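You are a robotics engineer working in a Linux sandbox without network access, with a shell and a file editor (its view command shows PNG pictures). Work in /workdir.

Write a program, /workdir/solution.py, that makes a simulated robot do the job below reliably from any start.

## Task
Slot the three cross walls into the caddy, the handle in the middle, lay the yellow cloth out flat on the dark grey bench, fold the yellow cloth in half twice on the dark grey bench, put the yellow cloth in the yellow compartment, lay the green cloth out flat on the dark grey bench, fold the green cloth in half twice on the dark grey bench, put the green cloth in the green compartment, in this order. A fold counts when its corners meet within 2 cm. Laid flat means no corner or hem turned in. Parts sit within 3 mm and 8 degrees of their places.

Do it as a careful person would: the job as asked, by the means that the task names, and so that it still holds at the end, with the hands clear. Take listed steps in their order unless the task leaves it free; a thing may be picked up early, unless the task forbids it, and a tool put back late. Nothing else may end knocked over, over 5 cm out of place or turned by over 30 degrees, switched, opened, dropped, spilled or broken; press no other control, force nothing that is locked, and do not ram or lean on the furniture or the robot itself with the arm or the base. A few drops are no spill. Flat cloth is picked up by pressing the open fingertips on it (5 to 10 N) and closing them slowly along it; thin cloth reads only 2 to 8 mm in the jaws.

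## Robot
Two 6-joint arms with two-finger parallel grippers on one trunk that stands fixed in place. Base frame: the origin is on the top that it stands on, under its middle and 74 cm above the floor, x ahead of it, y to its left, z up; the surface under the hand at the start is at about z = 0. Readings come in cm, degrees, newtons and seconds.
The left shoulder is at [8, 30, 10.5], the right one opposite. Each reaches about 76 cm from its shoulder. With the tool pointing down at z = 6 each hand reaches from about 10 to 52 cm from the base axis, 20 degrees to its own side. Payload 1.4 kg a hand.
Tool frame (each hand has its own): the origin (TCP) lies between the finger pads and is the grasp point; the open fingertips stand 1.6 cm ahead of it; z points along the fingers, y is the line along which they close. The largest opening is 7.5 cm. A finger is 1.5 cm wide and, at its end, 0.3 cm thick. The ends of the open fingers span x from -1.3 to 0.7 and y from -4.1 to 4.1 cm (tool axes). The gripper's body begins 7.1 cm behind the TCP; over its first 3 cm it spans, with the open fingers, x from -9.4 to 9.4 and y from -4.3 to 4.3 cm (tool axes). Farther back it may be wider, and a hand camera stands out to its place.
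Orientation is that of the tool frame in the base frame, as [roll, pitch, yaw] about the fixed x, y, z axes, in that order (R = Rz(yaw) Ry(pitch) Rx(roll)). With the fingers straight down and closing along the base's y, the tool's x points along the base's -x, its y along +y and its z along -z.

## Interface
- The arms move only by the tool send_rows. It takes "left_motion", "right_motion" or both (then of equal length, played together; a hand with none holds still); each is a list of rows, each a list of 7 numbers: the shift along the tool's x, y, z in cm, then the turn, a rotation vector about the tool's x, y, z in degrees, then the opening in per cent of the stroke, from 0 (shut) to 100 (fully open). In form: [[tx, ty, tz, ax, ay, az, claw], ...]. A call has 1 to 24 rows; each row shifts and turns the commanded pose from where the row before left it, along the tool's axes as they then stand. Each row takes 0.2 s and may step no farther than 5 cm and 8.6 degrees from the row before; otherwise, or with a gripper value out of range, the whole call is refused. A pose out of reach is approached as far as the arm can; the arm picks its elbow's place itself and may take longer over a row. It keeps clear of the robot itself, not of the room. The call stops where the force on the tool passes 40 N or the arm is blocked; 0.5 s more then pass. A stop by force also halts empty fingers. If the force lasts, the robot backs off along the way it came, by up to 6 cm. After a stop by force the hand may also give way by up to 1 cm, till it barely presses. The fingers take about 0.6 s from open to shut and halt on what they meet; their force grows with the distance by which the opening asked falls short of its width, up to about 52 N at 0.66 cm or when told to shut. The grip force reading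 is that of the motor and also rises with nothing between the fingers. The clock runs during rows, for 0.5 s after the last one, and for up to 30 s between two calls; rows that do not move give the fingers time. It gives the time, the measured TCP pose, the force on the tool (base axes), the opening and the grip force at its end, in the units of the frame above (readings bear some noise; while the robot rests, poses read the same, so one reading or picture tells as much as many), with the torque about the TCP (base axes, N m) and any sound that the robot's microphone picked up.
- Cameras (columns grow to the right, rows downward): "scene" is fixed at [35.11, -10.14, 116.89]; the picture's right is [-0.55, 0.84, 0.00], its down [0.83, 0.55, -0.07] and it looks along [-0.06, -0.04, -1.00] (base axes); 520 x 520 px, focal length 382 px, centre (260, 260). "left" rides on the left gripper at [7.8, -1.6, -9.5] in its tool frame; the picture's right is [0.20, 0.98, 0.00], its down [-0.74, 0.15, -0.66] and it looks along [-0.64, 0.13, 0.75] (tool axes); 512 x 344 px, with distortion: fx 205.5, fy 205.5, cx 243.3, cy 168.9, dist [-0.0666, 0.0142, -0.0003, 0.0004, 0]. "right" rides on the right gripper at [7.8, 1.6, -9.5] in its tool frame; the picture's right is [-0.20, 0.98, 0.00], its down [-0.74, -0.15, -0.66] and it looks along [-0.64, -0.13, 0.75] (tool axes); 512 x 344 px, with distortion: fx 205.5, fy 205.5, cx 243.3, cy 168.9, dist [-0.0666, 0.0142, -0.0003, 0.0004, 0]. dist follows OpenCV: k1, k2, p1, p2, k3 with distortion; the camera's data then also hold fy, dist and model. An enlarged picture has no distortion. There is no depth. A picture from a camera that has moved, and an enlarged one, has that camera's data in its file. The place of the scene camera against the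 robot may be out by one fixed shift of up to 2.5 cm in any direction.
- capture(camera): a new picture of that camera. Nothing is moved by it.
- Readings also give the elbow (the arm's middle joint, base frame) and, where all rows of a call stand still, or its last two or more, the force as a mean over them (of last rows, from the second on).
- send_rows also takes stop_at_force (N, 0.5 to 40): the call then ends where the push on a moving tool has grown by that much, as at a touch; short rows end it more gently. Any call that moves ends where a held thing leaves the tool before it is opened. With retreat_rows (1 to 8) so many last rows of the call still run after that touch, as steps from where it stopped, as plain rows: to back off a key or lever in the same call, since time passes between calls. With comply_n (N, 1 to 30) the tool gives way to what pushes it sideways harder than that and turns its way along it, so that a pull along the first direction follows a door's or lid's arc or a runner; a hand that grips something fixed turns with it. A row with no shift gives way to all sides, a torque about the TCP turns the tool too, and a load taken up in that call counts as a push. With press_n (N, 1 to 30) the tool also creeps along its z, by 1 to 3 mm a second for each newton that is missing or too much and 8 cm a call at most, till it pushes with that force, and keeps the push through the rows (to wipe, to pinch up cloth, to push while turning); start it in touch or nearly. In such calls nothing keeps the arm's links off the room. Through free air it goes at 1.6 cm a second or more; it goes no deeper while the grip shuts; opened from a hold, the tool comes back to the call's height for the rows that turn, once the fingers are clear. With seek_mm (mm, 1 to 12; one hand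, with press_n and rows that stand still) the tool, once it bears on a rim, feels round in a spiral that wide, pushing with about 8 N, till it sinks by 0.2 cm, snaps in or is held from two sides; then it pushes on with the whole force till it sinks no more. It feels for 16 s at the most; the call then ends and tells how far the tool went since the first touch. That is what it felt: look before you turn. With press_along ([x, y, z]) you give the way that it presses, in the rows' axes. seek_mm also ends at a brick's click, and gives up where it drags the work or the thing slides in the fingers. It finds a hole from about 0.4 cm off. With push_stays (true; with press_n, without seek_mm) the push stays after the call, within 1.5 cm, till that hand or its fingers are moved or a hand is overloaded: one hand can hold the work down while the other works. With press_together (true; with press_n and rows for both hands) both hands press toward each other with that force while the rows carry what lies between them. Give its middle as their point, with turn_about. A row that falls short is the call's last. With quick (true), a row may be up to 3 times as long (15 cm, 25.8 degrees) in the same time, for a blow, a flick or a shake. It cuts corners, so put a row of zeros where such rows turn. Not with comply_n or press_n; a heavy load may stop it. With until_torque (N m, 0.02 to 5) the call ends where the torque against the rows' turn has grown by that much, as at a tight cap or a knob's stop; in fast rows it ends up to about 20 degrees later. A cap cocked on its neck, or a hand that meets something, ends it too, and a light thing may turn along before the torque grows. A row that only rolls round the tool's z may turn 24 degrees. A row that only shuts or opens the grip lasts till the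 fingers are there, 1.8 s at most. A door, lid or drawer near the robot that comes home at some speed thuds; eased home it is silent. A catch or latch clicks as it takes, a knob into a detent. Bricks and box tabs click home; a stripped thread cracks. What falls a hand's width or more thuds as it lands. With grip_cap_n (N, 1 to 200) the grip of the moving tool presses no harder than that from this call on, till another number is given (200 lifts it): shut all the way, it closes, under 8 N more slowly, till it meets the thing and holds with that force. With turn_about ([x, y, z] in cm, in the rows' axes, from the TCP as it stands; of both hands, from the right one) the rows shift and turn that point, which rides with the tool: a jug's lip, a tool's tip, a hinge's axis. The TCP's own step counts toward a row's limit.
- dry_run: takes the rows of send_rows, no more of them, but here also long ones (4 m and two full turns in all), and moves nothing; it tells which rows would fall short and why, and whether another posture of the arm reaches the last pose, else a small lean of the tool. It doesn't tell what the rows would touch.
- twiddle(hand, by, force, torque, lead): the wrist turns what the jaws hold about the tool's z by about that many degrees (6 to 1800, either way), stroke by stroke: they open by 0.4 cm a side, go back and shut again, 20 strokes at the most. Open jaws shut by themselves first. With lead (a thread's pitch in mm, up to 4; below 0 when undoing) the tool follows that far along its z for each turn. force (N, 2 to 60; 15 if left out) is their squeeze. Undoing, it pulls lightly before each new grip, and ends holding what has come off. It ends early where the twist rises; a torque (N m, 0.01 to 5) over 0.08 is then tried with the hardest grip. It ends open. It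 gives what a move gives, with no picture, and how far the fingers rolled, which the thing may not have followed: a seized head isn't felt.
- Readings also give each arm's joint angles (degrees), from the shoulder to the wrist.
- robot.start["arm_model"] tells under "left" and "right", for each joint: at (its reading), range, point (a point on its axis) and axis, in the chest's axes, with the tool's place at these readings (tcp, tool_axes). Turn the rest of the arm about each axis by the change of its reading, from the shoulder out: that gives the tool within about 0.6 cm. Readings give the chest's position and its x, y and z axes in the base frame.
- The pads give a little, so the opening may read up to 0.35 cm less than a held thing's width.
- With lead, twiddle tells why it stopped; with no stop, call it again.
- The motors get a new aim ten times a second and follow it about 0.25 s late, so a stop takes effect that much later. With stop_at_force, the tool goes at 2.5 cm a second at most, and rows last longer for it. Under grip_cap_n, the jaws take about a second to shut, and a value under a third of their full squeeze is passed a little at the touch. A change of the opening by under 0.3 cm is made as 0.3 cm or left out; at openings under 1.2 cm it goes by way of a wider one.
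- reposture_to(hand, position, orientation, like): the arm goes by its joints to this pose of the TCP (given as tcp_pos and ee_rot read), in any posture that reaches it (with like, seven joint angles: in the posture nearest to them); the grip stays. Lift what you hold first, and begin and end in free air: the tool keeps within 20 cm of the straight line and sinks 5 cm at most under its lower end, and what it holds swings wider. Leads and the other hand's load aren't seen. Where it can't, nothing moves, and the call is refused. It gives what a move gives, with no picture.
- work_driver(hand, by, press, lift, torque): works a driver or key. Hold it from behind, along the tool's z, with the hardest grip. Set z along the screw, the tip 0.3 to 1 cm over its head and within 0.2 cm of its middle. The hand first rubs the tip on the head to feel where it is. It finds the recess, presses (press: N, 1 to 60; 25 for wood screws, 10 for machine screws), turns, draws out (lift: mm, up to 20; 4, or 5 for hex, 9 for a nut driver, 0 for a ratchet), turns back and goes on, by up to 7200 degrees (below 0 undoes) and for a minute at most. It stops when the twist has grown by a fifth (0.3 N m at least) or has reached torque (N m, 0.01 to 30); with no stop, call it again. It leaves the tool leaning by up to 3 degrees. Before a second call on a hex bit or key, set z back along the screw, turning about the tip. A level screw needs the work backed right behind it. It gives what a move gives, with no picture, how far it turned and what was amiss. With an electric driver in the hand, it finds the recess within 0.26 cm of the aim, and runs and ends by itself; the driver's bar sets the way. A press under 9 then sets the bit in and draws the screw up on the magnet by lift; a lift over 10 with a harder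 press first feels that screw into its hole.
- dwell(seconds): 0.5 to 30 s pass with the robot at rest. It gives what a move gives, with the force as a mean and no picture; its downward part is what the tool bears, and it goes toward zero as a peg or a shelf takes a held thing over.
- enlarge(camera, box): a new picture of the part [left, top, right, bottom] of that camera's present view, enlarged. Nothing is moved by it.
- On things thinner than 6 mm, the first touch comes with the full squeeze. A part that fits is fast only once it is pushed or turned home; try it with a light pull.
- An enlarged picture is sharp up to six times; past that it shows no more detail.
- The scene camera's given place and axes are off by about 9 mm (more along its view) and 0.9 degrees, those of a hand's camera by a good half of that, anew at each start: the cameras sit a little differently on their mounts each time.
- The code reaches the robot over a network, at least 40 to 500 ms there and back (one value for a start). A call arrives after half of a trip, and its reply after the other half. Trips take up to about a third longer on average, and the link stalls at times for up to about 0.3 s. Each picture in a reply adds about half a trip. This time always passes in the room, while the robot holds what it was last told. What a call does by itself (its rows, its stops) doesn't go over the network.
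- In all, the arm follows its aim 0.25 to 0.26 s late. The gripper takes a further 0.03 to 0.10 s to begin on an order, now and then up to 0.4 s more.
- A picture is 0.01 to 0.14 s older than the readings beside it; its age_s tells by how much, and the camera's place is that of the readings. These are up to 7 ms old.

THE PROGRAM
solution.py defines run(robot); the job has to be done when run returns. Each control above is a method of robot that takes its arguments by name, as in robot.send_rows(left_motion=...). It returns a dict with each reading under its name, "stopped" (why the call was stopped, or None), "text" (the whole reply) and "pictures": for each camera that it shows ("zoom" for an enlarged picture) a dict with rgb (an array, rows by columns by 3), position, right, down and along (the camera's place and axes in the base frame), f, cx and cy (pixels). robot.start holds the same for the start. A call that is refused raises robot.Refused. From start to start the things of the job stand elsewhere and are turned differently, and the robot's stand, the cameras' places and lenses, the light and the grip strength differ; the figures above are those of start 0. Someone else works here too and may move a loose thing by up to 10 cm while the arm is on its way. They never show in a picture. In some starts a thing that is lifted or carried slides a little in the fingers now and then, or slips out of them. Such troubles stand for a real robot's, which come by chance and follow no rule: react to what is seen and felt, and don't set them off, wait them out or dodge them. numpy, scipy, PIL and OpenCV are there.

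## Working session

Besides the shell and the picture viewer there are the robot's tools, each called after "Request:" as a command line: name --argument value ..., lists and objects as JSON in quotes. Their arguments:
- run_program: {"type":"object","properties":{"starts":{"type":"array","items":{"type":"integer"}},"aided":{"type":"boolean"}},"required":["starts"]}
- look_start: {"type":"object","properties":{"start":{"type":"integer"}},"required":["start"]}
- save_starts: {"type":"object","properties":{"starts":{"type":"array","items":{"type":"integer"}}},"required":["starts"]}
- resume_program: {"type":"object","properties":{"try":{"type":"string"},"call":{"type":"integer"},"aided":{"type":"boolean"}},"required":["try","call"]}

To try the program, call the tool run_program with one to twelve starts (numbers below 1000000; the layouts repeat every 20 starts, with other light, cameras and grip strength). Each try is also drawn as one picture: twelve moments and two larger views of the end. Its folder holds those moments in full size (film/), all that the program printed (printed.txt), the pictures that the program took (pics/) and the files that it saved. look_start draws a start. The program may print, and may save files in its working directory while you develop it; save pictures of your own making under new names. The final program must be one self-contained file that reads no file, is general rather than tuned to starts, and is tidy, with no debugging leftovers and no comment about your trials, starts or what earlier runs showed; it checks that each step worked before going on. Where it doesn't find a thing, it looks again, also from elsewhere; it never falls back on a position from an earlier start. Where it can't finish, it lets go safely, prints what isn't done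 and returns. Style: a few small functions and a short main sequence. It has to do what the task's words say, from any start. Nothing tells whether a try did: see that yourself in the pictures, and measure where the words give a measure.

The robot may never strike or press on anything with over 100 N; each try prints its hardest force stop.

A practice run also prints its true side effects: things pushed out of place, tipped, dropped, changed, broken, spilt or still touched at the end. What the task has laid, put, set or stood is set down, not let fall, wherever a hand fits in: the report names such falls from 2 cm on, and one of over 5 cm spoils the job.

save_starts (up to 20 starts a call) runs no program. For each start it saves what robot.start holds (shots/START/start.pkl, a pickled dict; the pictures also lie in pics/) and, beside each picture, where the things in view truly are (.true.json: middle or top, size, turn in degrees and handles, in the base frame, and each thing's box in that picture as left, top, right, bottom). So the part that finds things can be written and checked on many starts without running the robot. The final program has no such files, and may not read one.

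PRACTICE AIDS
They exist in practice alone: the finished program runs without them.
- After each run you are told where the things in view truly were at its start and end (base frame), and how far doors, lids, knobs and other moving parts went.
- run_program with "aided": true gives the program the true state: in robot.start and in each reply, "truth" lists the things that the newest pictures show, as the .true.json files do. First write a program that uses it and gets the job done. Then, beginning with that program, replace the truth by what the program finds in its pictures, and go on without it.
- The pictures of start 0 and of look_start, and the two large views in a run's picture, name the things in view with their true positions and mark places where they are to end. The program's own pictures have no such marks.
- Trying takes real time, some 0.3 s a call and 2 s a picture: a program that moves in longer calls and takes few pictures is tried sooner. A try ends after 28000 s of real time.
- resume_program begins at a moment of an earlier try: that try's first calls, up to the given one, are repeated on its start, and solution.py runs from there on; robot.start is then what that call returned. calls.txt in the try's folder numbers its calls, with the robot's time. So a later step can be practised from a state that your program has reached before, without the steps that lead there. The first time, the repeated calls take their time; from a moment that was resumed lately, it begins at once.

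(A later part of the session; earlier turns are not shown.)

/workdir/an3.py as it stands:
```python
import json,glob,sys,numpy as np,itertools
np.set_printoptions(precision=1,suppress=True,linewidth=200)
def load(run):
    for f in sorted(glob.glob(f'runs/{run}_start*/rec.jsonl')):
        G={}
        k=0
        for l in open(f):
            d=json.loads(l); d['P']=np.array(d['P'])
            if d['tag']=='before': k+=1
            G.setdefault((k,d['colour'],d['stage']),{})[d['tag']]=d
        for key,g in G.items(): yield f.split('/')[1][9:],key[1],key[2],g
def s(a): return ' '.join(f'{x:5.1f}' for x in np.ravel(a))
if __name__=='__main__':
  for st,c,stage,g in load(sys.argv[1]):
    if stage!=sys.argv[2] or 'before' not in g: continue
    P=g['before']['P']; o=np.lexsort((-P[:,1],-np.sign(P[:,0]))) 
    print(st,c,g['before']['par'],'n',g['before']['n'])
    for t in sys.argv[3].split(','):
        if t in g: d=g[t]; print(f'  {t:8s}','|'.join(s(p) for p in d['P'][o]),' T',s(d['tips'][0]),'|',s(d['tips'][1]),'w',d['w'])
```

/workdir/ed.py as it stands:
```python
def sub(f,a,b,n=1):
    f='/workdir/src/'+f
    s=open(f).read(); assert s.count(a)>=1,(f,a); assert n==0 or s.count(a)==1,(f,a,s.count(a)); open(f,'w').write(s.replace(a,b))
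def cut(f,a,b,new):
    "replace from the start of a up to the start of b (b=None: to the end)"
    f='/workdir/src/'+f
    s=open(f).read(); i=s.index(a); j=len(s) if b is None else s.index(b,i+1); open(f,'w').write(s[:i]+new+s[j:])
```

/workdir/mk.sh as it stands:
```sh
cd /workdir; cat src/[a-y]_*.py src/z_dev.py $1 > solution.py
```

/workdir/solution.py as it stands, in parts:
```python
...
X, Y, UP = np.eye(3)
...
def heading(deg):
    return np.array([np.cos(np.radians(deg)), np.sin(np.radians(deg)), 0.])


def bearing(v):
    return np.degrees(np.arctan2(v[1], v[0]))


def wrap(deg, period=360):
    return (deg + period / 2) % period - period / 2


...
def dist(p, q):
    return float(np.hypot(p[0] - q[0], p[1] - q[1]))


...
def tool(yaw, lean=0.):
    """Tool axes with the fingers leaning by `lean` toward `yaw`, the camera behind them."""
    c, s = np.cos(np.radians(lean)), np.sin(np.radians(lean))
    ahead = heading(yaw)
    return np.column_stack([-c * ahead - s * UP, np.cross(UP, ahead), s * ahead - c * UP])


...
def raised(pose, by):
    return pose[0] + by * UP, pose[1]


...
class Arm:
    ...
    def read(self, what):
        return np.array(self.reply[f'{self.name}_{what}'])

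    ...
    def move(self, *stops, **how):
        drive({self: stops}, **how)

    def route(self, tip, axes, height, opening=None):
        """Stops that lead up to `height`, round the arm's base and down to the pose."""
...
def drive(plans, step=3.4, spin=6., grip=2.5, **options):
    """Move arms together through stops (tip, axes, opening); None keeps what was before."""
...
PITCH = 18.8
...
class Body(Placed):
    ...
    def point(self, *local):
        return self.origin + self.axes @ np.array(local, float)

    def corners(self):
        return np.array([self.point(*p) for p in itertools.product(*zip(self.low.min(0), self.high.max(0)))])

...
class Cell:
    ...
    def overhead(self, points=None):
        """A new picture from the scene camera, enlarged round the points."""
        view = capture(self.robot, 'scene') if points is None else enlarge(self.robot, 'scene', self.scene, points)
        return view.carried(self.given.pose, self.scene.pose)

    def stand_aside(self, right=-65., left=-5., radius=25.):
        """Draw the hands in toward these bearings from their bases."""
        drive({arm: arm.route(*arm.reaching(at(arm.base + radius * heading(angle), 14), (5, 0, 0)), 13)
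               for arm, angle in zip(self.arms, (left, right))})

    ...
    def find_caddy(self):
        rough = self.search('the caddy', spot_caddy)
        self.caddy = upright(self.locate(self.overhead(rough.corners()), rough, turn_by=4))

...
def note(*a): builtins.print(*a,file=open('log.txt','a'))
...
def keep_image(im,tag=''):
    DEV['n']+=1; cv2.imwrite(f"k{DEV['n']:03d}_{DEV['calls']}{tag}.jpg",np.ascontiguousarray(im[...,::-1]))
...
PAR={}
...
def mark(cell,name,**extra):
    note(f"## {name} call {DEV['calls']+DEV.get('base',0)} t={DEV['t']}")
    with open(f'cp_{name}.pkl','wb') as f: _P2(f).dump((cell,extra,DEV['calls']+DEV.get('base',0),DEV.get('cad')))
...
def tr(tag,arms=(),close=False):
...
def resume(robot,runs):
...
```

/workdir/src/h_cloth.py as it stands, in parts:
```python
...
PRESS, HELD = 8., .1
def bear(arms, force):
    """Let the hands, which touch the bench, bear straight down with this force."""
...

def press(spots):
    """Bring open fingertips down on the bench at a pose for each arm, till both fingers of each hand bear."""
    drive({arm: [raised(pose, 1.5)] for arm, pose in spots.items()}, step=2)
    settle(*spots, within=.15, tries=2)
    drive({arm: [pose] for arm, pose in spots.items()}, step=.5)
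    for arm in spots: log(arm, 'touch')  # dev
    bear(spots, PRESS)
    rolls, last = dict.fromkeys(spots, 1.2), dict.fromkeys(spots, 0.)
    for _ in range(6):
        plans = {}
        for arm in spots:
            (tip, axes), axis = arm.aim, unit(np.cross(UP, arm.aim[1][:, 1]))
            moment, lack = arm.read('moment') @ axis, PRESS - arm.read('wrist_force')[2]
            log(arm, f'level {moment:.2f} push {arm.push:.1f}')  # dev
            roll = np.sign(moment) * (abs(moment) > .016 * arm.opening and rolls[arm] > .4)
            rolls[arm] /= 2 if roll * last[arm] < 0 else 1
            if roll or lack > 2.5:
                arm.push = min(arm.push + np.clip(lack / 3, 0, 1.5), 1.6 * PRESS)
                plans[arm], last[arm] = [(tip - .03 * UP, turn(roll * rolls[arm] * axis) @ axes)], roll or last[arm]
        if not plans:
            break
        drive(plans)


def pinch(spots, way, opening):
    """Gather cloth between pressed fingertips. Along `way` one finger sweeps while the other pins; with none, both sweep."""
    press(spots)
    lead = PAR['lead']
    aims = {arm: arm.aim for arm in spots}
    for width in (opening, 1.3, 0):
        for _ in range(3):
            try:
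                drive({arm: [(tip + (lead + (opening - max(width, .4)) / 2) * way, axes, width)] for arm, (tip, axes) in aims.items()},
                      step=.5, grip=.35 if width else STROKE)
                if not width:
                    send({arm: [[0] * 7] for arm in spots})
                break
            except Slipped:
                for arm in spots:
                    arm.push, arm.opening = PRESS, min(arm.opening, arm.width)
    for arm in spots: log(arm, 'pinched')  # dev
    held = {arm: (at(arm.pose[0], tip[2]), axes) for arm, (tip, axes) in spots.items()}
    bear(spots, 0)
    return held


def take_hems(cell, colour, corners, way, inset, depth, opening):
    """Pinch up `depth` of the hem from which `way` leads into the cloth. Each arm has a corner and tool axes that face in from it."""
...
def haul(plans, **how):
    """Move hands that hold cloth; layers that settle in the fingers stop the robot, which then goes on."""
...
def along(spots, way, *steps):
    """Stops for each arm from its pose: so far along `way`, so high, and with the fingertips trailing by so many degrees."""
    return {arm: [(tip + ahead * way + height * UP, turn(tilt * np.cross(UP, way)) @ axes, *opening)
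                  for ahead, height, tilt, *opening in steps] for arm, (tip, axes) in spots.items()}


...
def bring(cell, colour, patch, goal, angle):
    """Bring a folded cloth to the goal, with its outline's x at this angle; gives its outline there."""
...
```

```bash
cd /workdir && python3 an8.py 062 twice before,pinched,down,ironed,done lead,depth,inset,beyond; echo; cat an7.py | head -30; python3 an7.py 062 in before,pinched,laid,done lead,depth
```

```text
32y 0.5 4.5 2.5 1.0 |bef  0.6, 0.5  0.1, 0.2 |pin w3.01 0.31  0.2, 0.7 -0.8, 0.2 |dow  0.4, 0.6 -0.4, 0.3 > 6.2, 0.2 |iro  0.4, 0.7  1.1,-0.3 > 1.0, 0.7 |don  0.4, 0.7  1.1,-0.3 > 1.0, 0.7
33y 0.5 4.5 3.6 1.0 |bef  0.6, 0.8  0.1, 0.5 |pin w2.99 0.49  0.2, 1.1 -0.9, 0.2 |dow  0.4, 1.1 -0.7, 0.2 > 5.6, 0.2 |iro  0.3, 1.1  0.8, 0.3 > 0.6,-0.1 |don  0.3, 1.1  0.7, 0.3 > 0.6,-0.1
40y 0.9 4.2 2.5 1.5 |bef  0.4, 0.7  0.0, 0.1 |pin w2.99 0.41  0.3, 0.6 -0.5,-0.7 |dow  0.6, 0.6 -0.3,-0.7 > 6.0, 0.6 |iro  0.5, 0.6  1.1,-0.5 > 0.2, 0.5 |don  0.5, 0.6  1.1,-0.5 > 0.2, 0.5
40g 0.9 4.5 3.6 1.5 |bef  0.5, 0.8  0.1, 0.2 |pin w2.99 0.20 -0.3, 1.3  4.2, 0.3 |dow  0.0, 1.2 16.5,-4.2 > 4.4, 0.6 |iro  0.0, 1.2 18.7,-4.8 > 2.0, 0.2 |don  0.2, 1.2 19.0,-6.7 > 0.7, 1.3
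41y 0.9 4.2 3.6 1.5 |bef  0.4, 0.8 -0.1, 0.2 |pin w2.99 0.52  0.2, 0.8 -0.4,-0.5 |dow  0.4, 0.8 -0.3,-0.6 > 5.6, 0.7 |iro  0.4, 0.8  1.0,-0.2 >-0.1, 0.1 |don  0.4, 0.8  1.0,-0.2 >-0.1, 0.1
41g 0.5 4.5 3.6 1.0 |bef  0.5, 0.8  0.1, 0.4 |pin w2.96 0.41  0.3, 0.9 -0.8, 0.2 |dow  0.5, 0.7 -0.5, 0.2 > 5.3, 0.2 |iro  0.5, 0.7  0.7, 0.3 > 0.6,-0.1 |don  0.5, 0.8  0.8, 0.4 > 0.6,-0.2
44y 0.9 4.2 3.6 1.5 |bef  0.4, 0.5  0.1, 0.2 |pin w3.04 0.18  0.2, 0.6  3.1,-0.1 |dow  0.5, 0.6 15.7,-4.8 > 5.0, 0.6 |iro  0.5, 0.6 18.6,-6.5 > 2.0, 1.0 |don  0.5, 0.6 19.0,-6.8 > 1.5, 1.3
44g 0.9 4.5 2.5 1.5 |bef -0.0, 1.9 -0.4, 0.2 |pin w2.95 0.18 -0.3, 2.0  2.3,-0.3 |dow -0.1, 2.0 19.7,-2.8 > 5.1, 0.4 |iro -0.1, 2.0 23.1,-4.5 > 1.7, 2.1 |don -0.1, 2.0 23.2,-4.5 > 1.6, 2.1
46y 0.9 4.5 2.5 1.5 |bef  0.1, 2.3 -0.1, 0.3 |pin w3.02 0.40  0.0, 2.4 -0.7,-0.5 |dow  0.1, 2.4 -0.4,-0.5 > 5.6, 0.4 |iro  0.2, 2.4  0.8,-0.3 > 0.4, 0.1 |don  0.2, 2.4  0.8,-0.3 > 0.4, 0.1
46g 0.5 4.2 3.6 1.5 |bef  0.7, 0.4  0.2, 0.2 |pin w2.95 0.34  0.4, 0.5 -0.9,-0.0 |dow  0.8, 0.5 -0.7,-0.0 > 4.9,-0.1
47y 0.5 4.5 2.5 1.0 |bef  0.7, 0.6  0.1, 0.4 |pin w2.98 0.48  0.3, 0.9 -0.1, 0.3 |dow  0.6, 0.9 -0.1, 0.3 > 5.3, 0.3 |iro  0.6, 0.8  0.8, 0.2 > 1.0, 0.3 |don  0.6, 0.8  0.8, 0.2 > 1.0, 0.3
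47g 0.5 4.2 2.5 1.0 |bef -0.1, 1.8 -0.4, 0.2 |pin w2.96 0.20 -0.3, 1.8  1.1, 1.2 |dow -0.3, 1.8  0.3, 1.9 > 4.5, 0.5 |iro -0.2, 1.8  2.0, 0.4 >-0.5, 0.4 |don -0.2, 1.8  2.0, 0.4 >-0.5, 0.4
48y 0.9 4.5 2.5 1.0 |bef  0.3,-0.2  0.7, 0.5 |pin w3.00 0.22  0.6,-0.0  2.7,-0.3 |dow  0.8, 0.0 19.1,-3.3 > 5.3, 0.2 |iro  0.8, 0.0 23.9,-3.6 > 0.8, 0.5 |don  0.8, 0.0 23.9,-3.6 > 0.8, 0.5
49y 0.5 4.2 3.6 1.0 |bef  0.7, 0.6  0.1, 0.7 |pin w3.03 0.42  0.2, 1.0 -1.2, 1.1 |dow  0.5, 0.9 -1.5, 1.2 > 5.9, 0.0 |iro  0.5, 0.9  1.7, 0.7 > 0.9,-0.4 |don  0.5, 0.9  1.2, 0.4 > 0.8,-0.4
49g 0.5 4.2 2.5 1.5 |bef  0.7, 0.5  0.3, 0.5 |pin w2.98 0.19  0.4, 0.8 -1.1, 0.2 |dow  0.8, 0.8 17.1,-4.3 > 5.0, 0.2 |iro  0.7, 0.8 20.7,-5.6 > 1.2, 1.5 |don  0.7, 0.8 20.7,-5.6 > 1.2, 1.5
52y 0.5 4.2 3.6 1.0 |bef  0.5, 0.7  0.0, 0.4 |pin w2.96 0.35  0.3, 0.9 -0.9, 0.1 |dow  0.5, 0.8 -0.8, 0.2 > 5.5, 0.3 |iro  0.5, 0.9  0.9, 0.2 > 0.3, 0.1 |don  0.5, 0.8  0.8, 0.2 > 0.4,-0.0
53y 0.5 4.2 2.5 1.0 |bef  0.7, 0.8  0.3, 0.8 |pin w2.99 0.52  0.4, 1.0 -0.8, 0.4 |dow  0.6, 0.9 -0.4, 0.3 > 5.2, 0.4 |iro  0.5, 0.9  0.8, 0.4 > 0.5, 0.3 |don  0.5, 0.9  0.8, 0.4 > 0.5, 0.3

from an3 import *
run=sys.argv[1]; stage=sys.argv[2]; tags=sys.argv[3].split(','); keys=sys.argv[4].split(',') if len(sys.argv)>4 else []
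for st,c,sg,g in load(run):
    if sg!=stage or tags[0] not in g: continue
    par=g[tags[0]]['par']; line=f"{st:>2s}{c[0]} "+' '.join(f'{par[k]}' for k in keys if k in par)
    for t in tags:
        if t not in g: continue
        P=g[t]['P']; line+=f" |{t[:3]} w{g[t]['w'][1]:.2f}"
        if t==tags[0]: line+=f" ({P[0,0]:5.1f})"; P0=P
        elif t=='pinched': line+=f" ({P[0,0]-P0[0,0]:4.1f})"
        line+=''.join(f" {P[i,0]-P[0,0]:4.1f},{P[i,1]-P[0,1]:4.1f}" for i in (3,1,2))
        line+=f" m{max(np.linalg.norm(a-b) for a in P for b in P):.1f}"
    print(line)
32y 1.4 2.3 |bef w3.56 ( -7.2)  0.3, 0.7  1.0, 0.8  2.2, 0.6 m2.5 |pin w0.12 (-2.0)  0.4, 0.7  0.9, 1.0  2.6, 2.0 m3.3 |lai w0.12  0.5, 0.4  0.2, 0.8  4.1,-0.2 m4.2 |don w2.42  0.7, 0.4  0.2, 0.8  4.3,-0.5 m4.5
33y 1.4 1.8 |bef w3.09 ( -7.5)  0.4, 1.2  0.7,-0.2  1.3, 0.2 m1.5 |pin w0.46 (-0.8)  0.4, 1.2  0.6,-0.1  1.0, 0.2 m1.5 |lai w0.24  0.3, 0.9  0.2, 0.3  0.4, 0.8 m1.1 |don w2.38  0.3, 0.8  0.2, 0.3  0.5, 0.7 m1.1
40y 0.8 1.8 |bef w3.09 ( -7.3)  0.5, 0.6  0.2, 1.1  1.3, 0.4 m1.5 |pin w0.00 (-0.3)  0.4, 0.7  0.2, 1.2  1.2, 0.5 m1.5 |don w2.99  0.5, 0.7  0.2, 1.2  1.3, 0.5 m1.5
40y 0.8 1.8 |bef w2.99 ( -7.2)  0.5, 0.7  0.2, 1.2  1.3, 0.5 m1.6 |pin w0.00 (-0.2)  0.5, 0.7  0.2, 1.2  1.2, 0.5 m1.5 |don w2.99  0.5, 0.7  0.3, 1.1  1.3, 0.5 m1.6
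40y 0.8 1.8 |bef w2.99 ( -7.3)  0.5, 0.7  0.2, 1.1  1.3, 0.5 m1.6 |pin w0.00 (-0.2)  0.5, 0.6  0.2, 1.1  1.3, 0.4 m1.5 |don w2.99  0.5, 0.6  0.2, 1.1  1.3, 0.4 m1.5
40y 0.8 1.8 |bef w2.99 ( -7.2)  0.5, 0.6  0.2, 1.1  1.3, 0.4 m1.5 |pin w0.65 (-0.6)  0.5, 0.7  0.3, 0.9  4.3,-0.9 m4.5 |lai w0.17  0.5, 0.0  0.1, 0.2  1.9, 4.0 m4.6 |don w2.38  0.5, 0.0  0.3, 0.0  4.6,-0.1 m5.1
41y 0.8 1.8 |bef w3.16 ( -7.1)  0.5, 0.7  0.0, 0.1  0.9,-0.1 m1.0 |pin w0.29 (-0.9)  0.6, 0.8  0.2, 0.2  1.0, 0.0 m1.0 |lai w0.29  0.8, 0.8  0.1, 0.4  1.3, 0.0 m1.3 |don w2.44  0.8, 0.8  0.1, 0.4  1.4, 0.1 m1.4
41g 1.4 1.8 |bef w3.10 ( -7.2)  0.4, 0.8  0.4,-0.3  1.7,-0.4 m2.0 |pin w0.41 (-0.3)  0.5, 0.8  0.5,-0.4  3.0,-1.7 m3.7 |lai w0.23  0.4, 1.0  0.5,-0.2  4.0,-2.7 m5.2 |don w2.44  0.5, 1.0  0.5,-0.2  4.1,-2.6 m5.1
44g 0.8 2.3 |bef w3.64 (-12.3) -0.2, 2.0  1.4, 2.6 25.3,-0.1 m25.6 |pin w0.07 ( 0.1) -0.2, 2.0  1.5, 2.7 25.4,-0.2 m25.7 |don w3.04 -0.2, 2.0  1.5, 2.7 25.4,-0.3 m25.7
46y 1.4 1.8 |bef w3.12 ( -7.3)  0.1, 2.4  0.3,-0.0  1.2,-0.2 m2.8 |pin w0.16 (-1.9)  0.4, 2.4  0.4,-0.0  1.2,-0.3 m2.8 |lai w0.16  0.1, 2.4  0.4, 0.2  1.1, 0.0 m2.6 |don w2.44  0.1, 2.3  0.3, 0.1  1.0,-0.1 m2.6
47y 0.8 2.3 |bef w3.64 ( -7.3)  0.5, 0.9  1.0, 0.5  1.8, 0.5 m2.1 |pin w0.00 (-0.2)  0.4, 0.9  0.9, 0.4  1.8, 0.6 m2.2 |don w3.04  0.5, 0.9  0.9, 0.5  1.8, 0.6 m2.1
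47y 0.8 2.3 |bef w3.64 ( -7.4)  0.5, 0.9  0.9, 0.4  1.9, 0.6 m2.1 |pin w0.00 (-0.3)  0.6, 0.9  0.9, 0.3  2.0, 0.6 m2.3 |don w3.00  0.6, 0.9  0.9, 0.3  2.0, 0.5 m2.2
47y 0.8 2.3 |bef w3.60 ( -7.5)  0.6, 0.8  0.9, 0.3  2.0, 0.5 m2.2 |pin w0.16 (-1.3)  0.6, 0.8  0.9, 0.3  4.2,-1.3 m4.6 |lai w0.16  1.1, 0.6  0.6, 0.8  5.5,-0.1 m5.6 |don w2.38  1.1, 0.6  0.5, 0.8  5.4,-0.1 m5.5
49y 1.4 2.3 |bef w3.60 ( -7.3)  0.4, 1.0  0.9,-0.3  2.1, 0.1 m2.2 |pin w0.29 (-0.8)  0.4, 1.0  1.0,-0.3  3.9,-1.2 m4.2 |lai w0.27  0.7, 0.7  0.4, 0.1  4.4,-1.2 m4.5 |don w2.35  0.7, 0.8  0.3, 0.2  4.1,-1.1 m4.3
52y 1.4 2.3 |bef w3.63 ( -7.2)  0.5, 0.7  0.4,-0.1  1.2, 0.2 m1.6 |pin w0.34 (-1.0)  0.5, 0.8  0.4,-0.1  2.4,-0.3 m2.5 |lai w0.34  0.6, 0.6  0.3, 0.3  3.2,-0.4 m3.3 |don w2.35  0.6, 0.6  0.3, 0.3  2.9,-0.4 m3.0
53y 0.8 2.3 |bef w3.59 ( -7.3)  0.5, 1.0  0.5, 0.3  1.4, 0.7 m1.9 |pin w0.39 (-0.9)  0.5, 0.9  0.5, 0.2  4.1,-1.1 m4.3 |lai w0.21  0.8, 0.6  0.3, 0.4  4.6,-1.0 m4.9 |don w2.42  0.9, 0.6  0.4, 0.5  4.6,-1.0 m4.9
```

```bash
cd /workdir && grep -h -A1 "TEXT" runs/062_start*/log.txt | grep TEXT | cut -c1-420 | sed 's/TEXT [0-9]*//' | sort | uniq -c | sort -rn | head -12; sed -n '/^## green call/,$p' runs/062_start32/log.txt | grep -v "level\|locate" | head -60 | cut -c1-260
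```

```text
     14     ["right hand out of reach, approached as far as the arm can: row 15 (row 15: the arm would meet the robot's body; short by 0.4 cm and 1.0 degrees)"]
      7     ["right hand out of reach, approached as far as the arm can: row 15 (row 15: the arm would meet the robot's body; short by 0.7 cm and 1.0 degrees)"]
      6     ["right hand out of reach, approached as far as the arm can: row 15 (row 15: the arm would meet the robot's body; short by 1.0 cm and 1.0 degrees)"]
      6     ["right hand out of reach, approached as far as the arm can: row 15 (row 15: the arm would meet the robot's body; short by 0.5 cm and 1.0 degrees)"]
      4     ["right hand out of reach, approached as far as the arm can: row 15 (row 15: the arm would meet the robot's body; short by 0.9 cm and 1.0 degrees)"]
      3     ["right hand out of reach, approached as far as the arm can: row 15 (row 15: the arm would meet the robot's body; short by 0.6 cm and 1.0 degrees)"]
      2     ["right hand out of reach, approached as far as the arm can: row 16 (row 16: the arm would meet the robot's body; short by 0.8 cm and 0.0 degrees)"]
      2     ["right hand out of reach, approached as far as the arm can: row 15 (row 15: the arm would meet the robot's body; short by 1.1 cm and 1.0 degrees)"]
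      1     ['right hand out of reach, approached as far as the arm can: row 1 (row 1: the arm would meet the other arm; short by 1.2 cm and 3.0 degrees)']
      1     ["right hand out of reach, approached as far as the arm can: row 4 (row 4: the arm would meet the robot's body; short by 0.3 cm and 0.0 degrees)"]
      1     ["right hand out of reach, approached as far as the arm can: row 16 (row 16: the arm would meet the robot's body; short by 0.7 cm and 0.0 degrees)"]
      1     ["right hand out of reach, approached as far as the arm can: row 16 (row 16: the arm would meet the robot's body; short by 0.6 cm and 0.0 degrees)"]
## green call 294 t=463.3
PAR flat {'lead': 0.8}
  see green at [ 13.68 -62.1 ] 10.6 size [19.76 21.97] area 329 sides [17.15 18.99 21.49 13.99] TRUE open 0.45 top 4.2 d [14.4 17.4 18.9 22.1 24.7 26.4] corners [  8.1 -74.9   0.2] [ 22.1 -71.8   0.1] [ 22.  -54.4   0.1] [  3.2 -53.4   0.1]
 slide [ 13.68 -62.1    0.  ] -> [ 32.5 -58.1   0. ] by -11 cost -2 path [ 20. -59.   0.] [ 39.28 -56.22   0.  ]
  see green at [ 26.98 -62.49] -13.7 size [28.49 26.82] area 646 sides [19.83 26.98 25.91 27.14] TRUE open 0.87 top 2.1 d [20.  26.2 27.2 27.4 32.2 38.8] corners [ 10.6 -72.4   0.2] [ 38.  -71.8   0.1] [ 44.1 -52.8   0.1] [ 17.5 -47.1   0.1]
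 slide [ 26.98 -62.49   0.  ] -> [ 32.5  -24.63   0.  ] by 14 cost -5 path [ 31. -53.   0.] [ 34.15 -14.46   0.  ]
  see green at [ 32.31 -26.36] -1.5 size [28.09 29.  ] area 750 sides [27.3  27.35 27.46 26.8 ] TRUE open 1.0 top 0.8 d [27.2 27.7 27.8 27.9 38.5 39.8] corners [ 18.3 -40.7   0.2] [ 45.5 -40.6   0.1] [ 46.6 -12.7   0.1] [ 18.8 -13.    0.1] err [0.5 0.2 0.4 0.7
 spread [ 46.4 -13.4   0. ] [ 44.6 -40.6   0. ] angle -4
   hem [ 0.22 -0.38] hidden False held True
   hem [ 0.07 -0.49] hidden False held True
   before   w [4.09 4.22] d [27.2 27.7 27.8 27.9 38.5 39.8] P [-24.7 -17.6   0.2] [  2.5 -17.6   0.1] [ 3.6 10.3  0.1] [-24.2  10.1   0.1]
  touch l t=525.5 c=322 real=839 tip=[ 44.88 -15.75   0.78] d=[-0.5   0.15  0.39] dR=[ 0.1  0.3 -0.2] F=[-2.1  2.5 -1.2] w=4.12
  touch r t=525.5 c=322 real=839 tip=[ 43.76 -38.88   0.43] d=[ 0.03 -0.05  0.12] dR=[-0.2 -0.5 -0. ] F=[0.4 0.1 1.6] w=4.22
  pinched l t=537.6 c=333 real=869 tip=[ 43.91 -15.     0.19] d=[ 1.22  0.72 -0.03] dR=[ 2.8 -4.4  0.6] F=[ 7.2 -4.  10.7] w=0.19
  pinched r t=537.6 c=333 real=869 tip=[ 42.28 -39.05   0.26] d=[ 1.26 -0.4   0.01] dR=[-1.3 -2.8  1. ] F=[5.5 0.2 6.6] w=0.15
   SHIFT cloth caddy [26.   5.5 90. ] [25.5  6.  90. ] call 335
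   pinched  w [0.19 0.15] d [22.8 24.4 26.8 28.  35.9 36.4] P [-24.3 -17.    0.3] [  0.1 -17.6   0.3] [0.9 9.3 0.4] [-21.8  10.8   0.1]
   span 23.1 taut 22.6 w [0.19, 0.15]
   span 24.6 taut 24.1 w [0.19, 0.15]
   span 26.1 taut 24.6 w [0.19, 0.15]
   hung     w [0.19 0.15] d [24.  24.9 27.3 27.7 36.4 37.1] P [  7.1 -15.5   5.2] [  7.2 -13.7  30. ] [ 7.1 13.5 28.3] [ 8.2 12.1  4.4]
   TEXT 346 ["right hand out of reach, approached as far as the arm can: row 15 (row 15: the arm would meet the robot's body; short by 0.4 cm and 1.0 degrees)"]
RETRY lay_flat Stopped('a pose was out of reach')
  see green at [ 32.  -23.3] 2.3 size [25.24 28.98] area 666 sides [27.57 24.68 26.68 23.25] TRUE open 0.91 top 2.6 d [22.1 23.8 27.3 28.  34.6 37.2] corners [ 45.9 -37.5   0.1] [ 23.9 -37.4   2.1] [ 20.7 -10.2   1.7] [44.4 -9.6  0.1] err [0.6 1.6 2.2 1.1]
 spread [44.  -9.8  0. ] [ 44.6 -37.2   0. ] angle 1
   hem [-0.54  0.29] hidden False held True
   hem [ 0.   -0.48] hidden False held True
   before   w [4.06 4.09] d [22.1 23.8 27.3 28.  34.6 37.2] P [  2.9 -14.5   0.1] [-19.1 -14.3   2.1] [-22.3  12.8   1.7] [ 1.4 13.5  0.1]
  touch l t=593.0 c=370 real=972 tip=[ 42.36 -11.71   0.63] d=[-0.05  0.03  0.24] dR=[-0.2 -0.  -0.2] F=[-0.1  0.8  0.9] w=4.06
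  touch r t=593.0 c=370 real=972 tip=[ 43.53 -35.47   0.61] d=[0.07 0.03 0.31] dR=[-0.1 -0.7  0.2] F=[0.3 0.  2.5] w=4.09
  pinched l t=604.6 c=380 real=1003 tip=[ 40.66 -11.32   0.15] d=[ 0.95  0.47 -0.09] dR=[ 0.4 -1.7  0.8] F=[ 3.4 -1.8  7.1] w=0.15
  pinched r t=604.6 c=380 real=1003 tip=[ 42.03 -35.75   0.24] d=[ 1.28 -0.19  0.  ] dR=[-0.9 -3.   0.8] F=[4.6 0.2 7.3] w=0.15
   pinched  w [0.15 0.15] d [18.3 19.5 26.9 27.3 30.7 35.2] P [ -0.1 -14.7   0.1] [-18.3 -13.5   2. ] [-21.   13.6   1.7] [-1.6 12.2  0. ]
   span 23.5 taut 23.5 w [0.15, 0.15]
   span 25.0 taut 24.7 w [0.15, 0.15]
   span 26.5 taut 25.1 w [0.15, 0.15]
   hung     w [0.15 0.15] d [24.  24.3 27.3 27.5 35.2 37.7] P [  7.5 -14.2  29.9] [  3.6 -12.5   6.3] [ 6.1 14.7  5.7] [ 7.4 13.3 29.9]
   TEXT 393 ["right hand out of reach, approached as far as the arm can: row 15 (row 15: the arm would meet the robot's body; short by 0.6 cm and 1.0 degrees)"]
RETRY lay_flat Stopped('a pose was out of reach')
  see green at [ 29.52 -21.43] 5.3 size [24.41 29.72] area 626 sides [27.36 20.26 27.72 23.3 ] TRUE open 0.87 top 1.9 d [17.4 21.3 26.  27.9 29.9 35.9] corners [ 22.2 -37.2   1.9] [ 43.1 -33.4   0.1] [39.5 -5.8  0.1] [ 23.  -11.3   0.1]
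 spread [39.  -6.2  0. ] [ 41.8 -33.2   0. ] angle 6
   hem [ 0.34 -2.58] hidden True held True
   hem [ 0.25 -0.18] hidden False held True
   before   w [4.22 4.31] d [17.4 21.3 26.  27.9 29.9 35.9] P [-20.8 -14.2   1.9] [  0.1 -10.4   0.1] [-3.5 17.3  0.1] [-20.   11.7   0.1]
  touch l t=658.4 c=417 real=1093 tip=[38.07 -8.42  0.64] d=[-0.06  0.09  0.24] dR=[-0.   0.  -0.3] F=[-0.2  0.2  1.3] w=4.22
  touch r t=658.4 c=417 real=1093 tip=[ 40.61 -31.32   0.36] d=[-0.12 -0.02  0.06] dR=[-0.  -0.2 -0.3] F=[-0.1 -1.6  1.9] w=4.31
  pinched l t=669.9 c=427 real=1126 tip=[36.3  -8.37  0.22] d=[ 0.85  0.41 -0.09] dR=[ 0.3 -1.5  1. ] F=[ 3.9 -1.7  7. ] w=0.15
  pinched r t=669.9 c=427 real=1126 tip=[ 39.39 -31.69   0.23] d=[ 1.35 -0.11  0.07] dR=[-0.6 -3.2  0.7] F=[3.7 0.  6.5] w=0.19
   pinched  w [0.15 0.19] d [14.5 17.7 25.7 27.2 27.6 33.8] P [-19.9 -14.1   2.2] [ -2.8 -10.3   0.1] [-6.1 16.7  0.4] [-19.6  11.6   0.1]
   span 22.5 taut 22.3 w [0.15, 0.19]
   span 24.0 taut 24.0 w [0.15, 0.19]
   span 25.5 taut 24.3 w [0.15, 0.19]
   span 27.0 taut 24.5 w [0.15, 0.19]
   hung     w [0.15 0.19] d [23.2 24.3 25.8 27.7 34.1 37.2] P [  6.3 -14.6   5.7] [  7.5 -13.4  29.9] [ 6.9 14.3 29.1] [ 3.3 11.   6.4]
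   TEXT 441 ["right hand out of reach, approached as far as the arm can: row 15 (row 15: the arm would meet the robot's body; short by 0.5 cm and 1.0 degrees)"]
RETRY lay_flat Stopped('a pose was out of reach')
  see green at [ 30.24 -23.4 ] 4.7 size [20.97 29.54] area 559 sides [27.36 18.76 26.77 20.06] TRUE open 0.76 top 3.3 d [15.5 15.6 26.  26.9 28.8 32.5] corners [ 38.9 -37.7   0.1] [ 23.3 -37.    0.1] [ 21.7 -10.3   3.3] [ 37.  -11.7   0.9]
 spread [39.  -9.8  0. ] [ 40.8 -37.    0. ] angle 4
   hem [-0.64 -0.35] hidden False held True
   hem [0.33 0.67] hidden False held True
```

```bash
cd /workdir && cat pics.py; ls runs/062_start41 | tr '\n' ' ' | cut -c1-2500; sed -n '/^## yellowtwice/,/^## yellowin/p' runs/062_start53/log.txt | cut -c1-220
```

```text
# pics.py RUN stage tag offset(s) : montage of kept pictures at record n+offset
from an3 import *
import cv2,os
run,stage,tag=sys.argv[1:4]; pat=sys.argv[4]; cols=int(sys.argv[5]); sc=float(sys.argv[6]); only=sys.argv[7].split(',') if len(sys.argv)>7 else None
ims=[]
for st,c,sg,g in load(run):
    if sg!=stage or tag not in g or (only and st+c[0] not in only): continue
    for p in pat.split(','):
        fs=[f for f in sorted(glob.glob(f'runs/{run}_start{st}/k*{p}.jpg')) if int(os.path.basename(f)[1:4])<=g[tag]['n']]
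        im=cv2.resize(cv2.imread(fs[-1]),None,fx=sc,fy=sc,interpolation=cv2.INTER_AREA); cv2.putText(im,st+c[0],(3,14),0,.5,(255,0,255),1); ims.append(im)
h,w=max(i.shape[0] for i in ims),max(i.shape[1] for i in ims)
M=np.zeros(((len(ims)+cols-1)//cols*h,cols*w,3),np.uint8)
for k,i in enumerate(ims): M[k//cols*h:k//cols*h+i.shape[0],k%cols*w:k%cols*w+i.shape[1]]=i
cv2.imwrite('v/m.png',M)
calls.txt cp_green.pkl cp_greenflat.pkl cp_greenin.pkl cp_greenonce.pkl cp_greentwice.pkl cp_rest.pkl cp_wall-1.pkl cp_wall0.pkl cp_wall1.pkl cp_yellow.pkl cp_yellowflat.pkl cp_yellowin.pkl cp_yellowonce.pkl cp_yellowtwice.pkl film film.png k001_16.jpg k002_23.jpg k003_24.jpg k004_27.jpg k005_27.jpg k006_28.jpg k007_32.jpg k008_33.jpg k009_33.jpg k010_36.jpg k011_36.jpg k012_38.jpg k013_39.jpg k014_39.jpg k015_42.jpg k016_49.jpg k017_50.jpg k018_53.jpg k019_53.jpg k020_54.jpg k021_58.jpg k022_59.jpg k023_59.jpg k024_63.jpg k025_67.jpg k026_70.jpg k027_70.jpg k028_72.jpg k029_73.jpg k030_73.jpg k031_77.jpg k032_84.jpg k033_85.jpg k034_88.jpg k035_88.jpg k036_89.jpg k037_93.jpg k038_94.jpg k039_94.jpg k040_98.jpg k041_101.jpg k042_101.jpg k043_103.jpg k044_104.jpg k045_104.jpg k046_107.jpg k047_117.jpg k048_120c.jpg k049_129c.jpg k050_131s.jpg k051_131s.jpg k052_132s.jpg k053_132s.jpg k054_147pil.jpg k055_148pir.jpg k056_150hul.jpg k057_155c.jpg k058_171c.jpg k059_175s.jpg k060_188pir.jpg k061_190s.jpg k062_192s.jpg k063_194dor.jpg k064_213c.jpg k065_216.jpg k066_230c.jpg k067_233s.jpg k068_248pir.jpg k069_251lar.jpg k070_256e.jpg k071_259c.jpg k072_267c.jpg k073_276c.jpg k074_278s.jpg k075_278s.jpg k076_279s.jpg k077_279s.jpg k078_296pil.jpg k079_297pir.jpg k080_299hul.jpg k081_304c.jpg k082_320c.jpg k083_324s.jpg k084_337pir.jpg k085_339s.jpg k086_341s.jpg k087_343dor.jpg k088_362c.jpg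 k089_365.jpg k090_379c.jpg k091_396c.jpg k092_399s.jpg k093_415pir.jpg k094_418lar.jpg k095_423e.jpg k096_426.jpg k097_436.jpg log.txt p064.png p066.png p088.png p090.png p091.png pics printed.txt rec.jsonl solution.py 
## yellowtwice call 406 t=629.3
OK twice True
PAR in {'lead': 0.8, 'depth': 2.3}
   locate share 0.58 moved [-0.08 -0.11 -0.08] [ 0.   -0.39 -0.78]
  touch r t=641.9 c=414 real=909 tip=[ 24.95 -19.03   0.35] d=[-0.24 -0.12  0.25] dR=[-0.2  0.7  0.1] F=[ 0.4 -0.5  6.6] w=7.49
  level 0.33 push 8.0 r t=643.4 c=415 real=913 tip=[ 24.98 -19.07   0.3 ] d=[-0.2  -0.16  0.2 ] dR=[-0.4  0.6  0.2] F=[ 0.7  0.9 13.5] w=7.49
  level -0.13 push 8.0 r t=644.3 c=416 real=917 tip=[ 24.97 -19.07   0.31] d=[-0.21 -0.16  0.24] dR=[0.4 0.2 0.1] F=[-1.4 -2.9 13. ] w=7.49
  level -0.16 push 8.0 r t=645.2 c=417 real=920 tip=[ 25.02 -19.12   0.31] d=[-0.16 -0.21  0.27] dR=[-0.3  0.2  0.1] F=[ 1.7 -0.8 13.4] w=7.49
  level 0.13 push 8.0 r t=646.1 c=418 real=923 tip=[ 25.   -19.11   0.32] d=[-0.18 -0.2   0.31] dR=[-0.5 -0.1  0.1] F=[ 1.5  0.7 11.1] w=7.49
  level 0.13 push 8.0 r t=647.0 c=419 real=927 tip=[ 24.98 -19.09   0.31] d=[-0.2  -0.18  0.33] dR=[-0.3 -0.2  0.1] F=[-0.2 -0.3 12.1] w=7.49
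  swivelled 93 r t=655.2 c=421 real=963 tip=[ 40.11 -18.25   0.19] d=[-0.9  -0.51  0.21] dR=[-1.1  0.7 -1.1] F=[-6.8 -1.7  9.2] w=7.46
  see yellow at [ 40.45 -17.9 ] 92.0 size [14.47 14.46] area 195 sides [13.57 13.48 13.66 13.77] TRUE open 0.28 top 1.6 d [0.9 1.  1.  1.1 1.4 1.9] corners [ 48.1 -24.9   0.1] [ 47.8 -24.5   0.8] [ 47.4 -23.6   1.1] [ 47
   hem [0.04 0.25] hidden False held True
   before   w [2.99 3.59] d [0.9 1.  1.  1.1 1.4 1.9] P [-7.3 -7.4  0.1] [-6.8 -7.1  0.8] [-5.9 -6.8  1.1] [-6.8 -6.4  0.1]
  touch r t=678.1 c=433 real=996 tip=[ 40.25 -11.72   0.34] d=[-0.04 -0.1   0.29] dR=[-0.  -0.4 -0.2] F=[0.5 0.2 1.6] w=3.59
  level 0.22 push 8.0 r t=679.6 c=434 real=1000 tip=[ 40.2  -11.74   0.2 ] d=[-0.08 -0.13  0.15] dR=[-0.2 -0.3 -0.2] F=[-1.3 -0.3 10.1] w=3.59
  level 0.12 push 8.0 r t=680.5 c=435 real=1002 tip=[ 40.14 -11.59   0.15] d=[-0.14  0.02  0.13] dR=[ 0.4 -0.5 -0.5] F=[-3.2 -0.8  9.9] w=3.59
  level 0.07 push 8.0 r t=681.4 c=436 real=1006 tip=[ 40.14 -11.57   0.14] d=[-0.14  0.04  0.15] dR=[-0.1  0.2 -0.4] F=[-4.3 -2.3  8.4] w=3.59
  level 0.05 push 8.0 r t=682.3 c=437 real=1010 tip=[ 40.14 -11.59   0.11] d=[-0.14  0.03  0.15] dR=[ 0.1  0.1 -0.3] F=[-2.9 -2.1  8. ] w=3.59
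  pinched r t=687.3 c=441 real=1024 tip=[ 40.6  -13.31   0.71] d=[0.23 0.71 0.75] dR=[ 0.9 -1.7  0.4] F=[ 2.8  4.5 11. ] w=0.73
   pinched  w [2.99 0.39] d [0.8 0.9 1.  3.8 4.2 4.3] P [-8.2 -7.6  0.1] [-7.7 -7.4  0.7] [-4.2 -8.7  1.1] [-7.7 -6.7  0.1]
   laid     w [2.99 0.21] d [0.9 0.9 1.  4.3 4.6 4.9] P [-6.7 -8.1  0.6] [-6.4 -7.7  1.3] [-2.1 -9.1  1.8] [-5.9 -7.5  0.6]
   done     w [2.99 2.42] d [0.9 1.  1.1 4.2 4.5 4.9] P [-6.8 -8.1  0.6] [-6.4 -7.6  1.4] [-2.2 -9.1  1.8] [-5.9 -7.5  0.6]
## yellowin call 452 t=707.4
```

```bash
cd /workdir && python3 pics.py 062 in pinched pir 4 0.72 32y,33y,41y,41g,46y,49y,52y,53y && cp v/m.png v/a.png && python3 pics.py 062 twice done c 6 0.62 32y,33y,40y,40g,41y,44y,46y,47g,48y,49y,49g,53y
```

```text
(no output)
```

View /workdir/v/a.png

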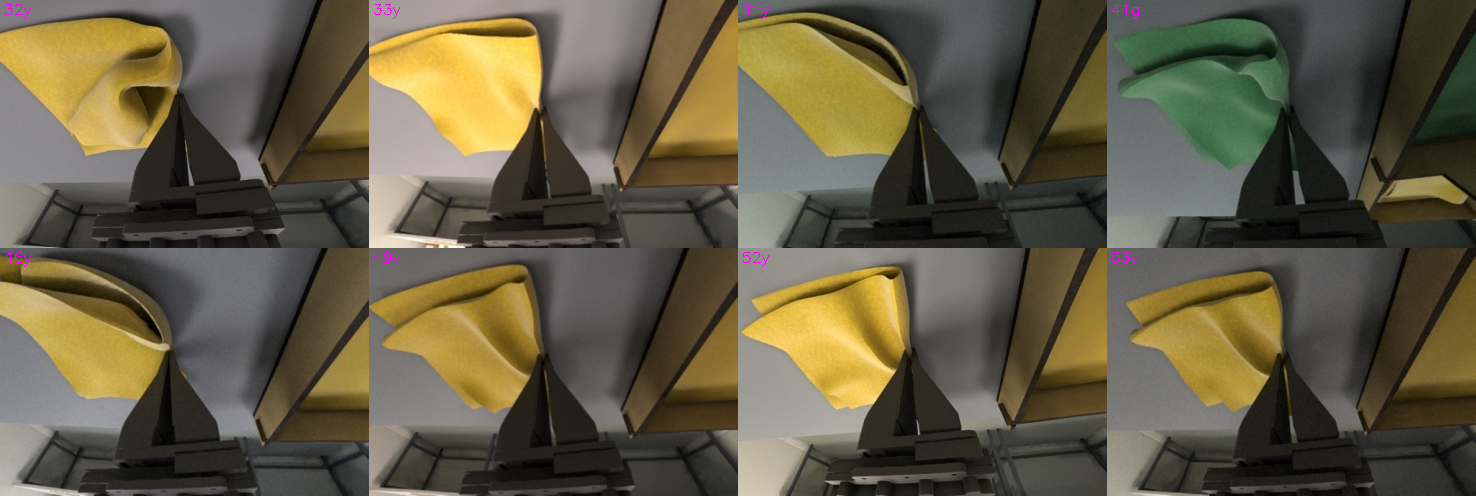

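View /workdir/v/m.png

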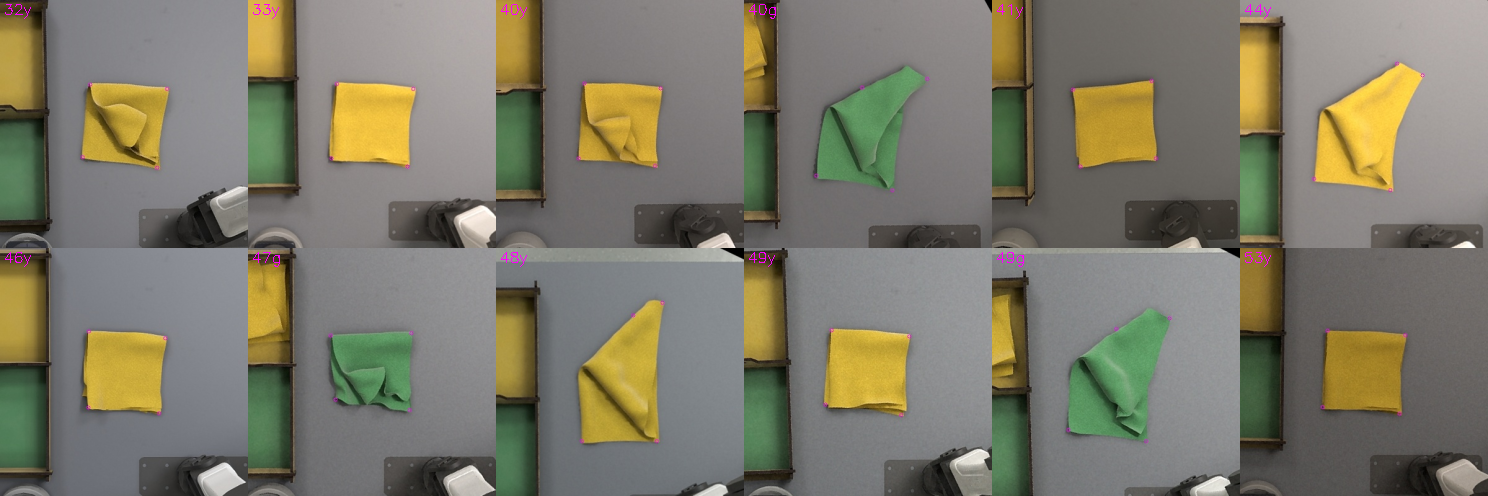

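```bash
cd /workdir && cp -r src old/src11 && grep "^##" runs/062_start41/log.txt runs/062_start53/log.txt | grep twice && PYTHONPATH=. python3 - <<'E'
from ed import *
sub('h_cloth.py','def press(spots):','def press(spots, force=PRESS):')
sub('h_cloth.py','    bear(spots, PRESS)\n    rolls','    bear(spots, force)\n    rolls')
sub('h_cloth.py',"@ axis, PRESS - arm.read","@ axis, force - arm.read")
sub('h_cloth.py',"1.5), 1.6 * PRESS)","1.5), force + 5)")
sub('h_cloth.py',"""    press(spots)
    lead = PAR['lead']""","""    lead, force = PAR['lead'], PAR.get('force', PRESS)
    press(spots, force)""")
sub('h_cloth.py',"arm.push, arm.opening = PRESS, min","arm.push, arm.opening = force, min")
E
cat > e32.py <<'E'


def counter():
    n=int(open('/workdir/v/counter').read()); open('/workdir/v/counter','w').write(str(n+1)); return n
def finish(cell,arm,held,middle,yaw,axes,end):
    way=heading(yaw+90)
    path = along({arm: (middle, axes)}, way, (-14, 11, 10), (-5, 11, 10), (.6, 6.2, 5), (end, 2.3, 0))
    haul({arm: [raised(held[arm], 2), *path[arm][:2]]}, step=1.2, spin=4)
    DEV['F'] = (middle, yaw + 90); tr('hung', [arm]); keep_image(cell.overhead(cell.caddy.corners()-[0,8,0]).rgb,'h')
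    haul({arm: path[arm][2:]}, step=1.2, spin=4)
    tr('laid', [arm])
    drive(along({arm: (middle, axes)}, way, (end + .3, 3, 0, 2.4)), grip=.8)
    arm.move(raised(arm.aim, 9), step=1.5)
    cell.stand_aside(); keep_image(cell.overhead(cell.caddy.corners()).rgb, 'e'); tr('done')
def ridge_in(cell,colour,patch,middle,yaw):
    arm=cell.right; DEV['F'] = (patch.origin, patch.angle)
    spot=(patch.origin+(patch.size[0]/2-PAR['inset'])*patch.axes[:,0]+PAR.get('side',0)*patch.axes[:,1]+.2*UP, tool(patch.angle))
    arm.move(*arm.route(*raised(spot,6),10,PAR['opening'])); tr('before',[arm])
    held=pinch({arm:spot},0*X,PAR['opening']); tr('pinched',[arm])
    finish(cell,arm,held,middle+PAR.get('side',0)*heading(yaw+180),yaw,tool(yaw+90),7.3-PAR['inset'])
def hem_in(cell,colour,patch,middle,yaw):
    arm, depth = cell.right, PAR['depth']; DEV['F'] = (patch.origin, patch.angle)
    held = take_hems(cell, colour, {arm: (patch.corners[0], tool(patch.angle - 90))}, -patch.axes[:, 0],
                     dist(*patch.corners[[0, 3]]) / 2-PAR.get('side',0), depth, depth + 1.1)
    finish(cell,arm,held,middle+PAR.get('side',0)*heading(yaw+180),yaw,tool(yaw),7.3-depth)
VARIANTS=[(ridge_in,dict(lead=0,inset=1.2,opening=4.6)),(hem_in,dict(lead=.3,depth=4,force=20)),(ridge_in,dict(lead=0,inset=.8,opening=3.2,force=12)),(hem_in,dict(lead=.3,depth=2.8,force=20))]
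def run(robot):
    cell,ex,run_,name=resume(robot,[f'{i:03d}' for i in range(62,200)])
    colour=DEV['colour']; DEV['stage']='in'
    try:
        if 'ready' not in name:
            patch=ex['p']; cell.find_caddy()
            middle, yaw = cell.caddy.point((1 if colour == 'yellow' else -1) * PITCH / 2, 0, 0), wrap(bearing(cell.caddy.axes[:, 0]), 180)
            place = np.maximum(middle - 22.5 * heading(yaw + 90), [cell.right.base[0] + 12.5, -99, 0])
            patch = bring(cell, colour, patch, place, yaw + 90)
            ex=dict(patch=patch,middle=middle,yaw=yaw); mark(cell,colour+'ready',**ex)
        f,par=VARIANTS[counter()]; PAR.update(par); note('PAR',f.__name__,par)
        f(cell,colour,**ex)
    except Exception: note(traceback.format_exc())
E
bash mk.sh e32.py; echo 0 > v/counter; python3 -c "import ast;ast.parse(open('solution.py').read())"
```

```text
runs/062_start41/log.txt:## yellowtwice call 213 t=351.3
runs/062_start41/log.txt:## greentwice call 362 t=612.9
runs/062_start53/log.txt:## yellowtwice call 406 t=629.3
```

Request:
resume_program --try "062_start41" --call 213 --aided true

```text
start 41: the program ran to its end; ended at 431 s after 45 calls; force stops 0; side effects: none; picture: runs/063_start41/film.png
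truly, at the start (base frame, cm): end wall middle [19.2, -18.5, 2.3], turned 155.0 degrees; handle wall middle [20.5, -15.6, 3.6], turned 155.0 degrees; end wall middle [21.9, -12.7, 2.3], turned 155.0 degrees; yellow cloth middle [38.9, -61.6, 0.0], its own corners [[54.2, -75.4, 0.1], [52.8, -47.3, 0.1], [24.5, -48.3, 0.1], [25.8, -76.4, 0.1]], 100% lying open; yellow compartment top [40.4, 5.5, 0.5], turned 90.0 degrees; green cloth middle [13.1, -65.6, 0.1], its own corners [[29.8, -77.7, 0.1], [25.4, -49.9, 0.2], [-2.7, -53.9, 0.1], [1.7, -81.7, 0.1]], 100% lying open; green compartment top [21.6, 5.5, 0.5], turned 90.0 degrees; wall rest middle [20.5, -15.6, 0.8], turned 65.0 degrees; cloth caddy middle [31.0, 5.5, 2.0], turned 90.0 degrees
truly, at the end (base frame, cm): end wall middle [49.7, 5.7, 2.3], turned -90.0 degrees; handle wall middle [30.9, 5.5, 3.6], turned -90.0 degrees; end wall middle [12.1, 5.5, 2.3], turned -90.0 degrees; yellow cloth middle [39.9, 4.2, 1.4], its own corners [[44.8, -3.5, 3.5], [44.5, -3.4, 3.6], [46.5, 1.0, 0.6], [42.8, -2.6, 0.6]], 26% lying open; dark grey bench top [18.5, -29.0, 0.0], turned 90.0 degrees; yellow compartment top [40.3, 5.7, 0.5], turned 90.0 degrees; green cloth middle [13.1, -65.6, 0.0], its own corners [[29.8, -77.7, 0.1], [25.4, -49.9, 0.1], [-2.7, -53.9, 0.1], [1.7, -81.7, 0.1]], 100% lying open; green compartment top [21.5, 5.6, 0.5], turned 90.0 degrees; cloth caddy middle [30.9, 5.6, 2.0], turned 90.0 degrees; wall rest middle [-9.7, -40.2, 0.8], turned -121.0 degrees; wipes carton middle [-8.0, 24.0, 5.5], turned 86.0 degrees
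```

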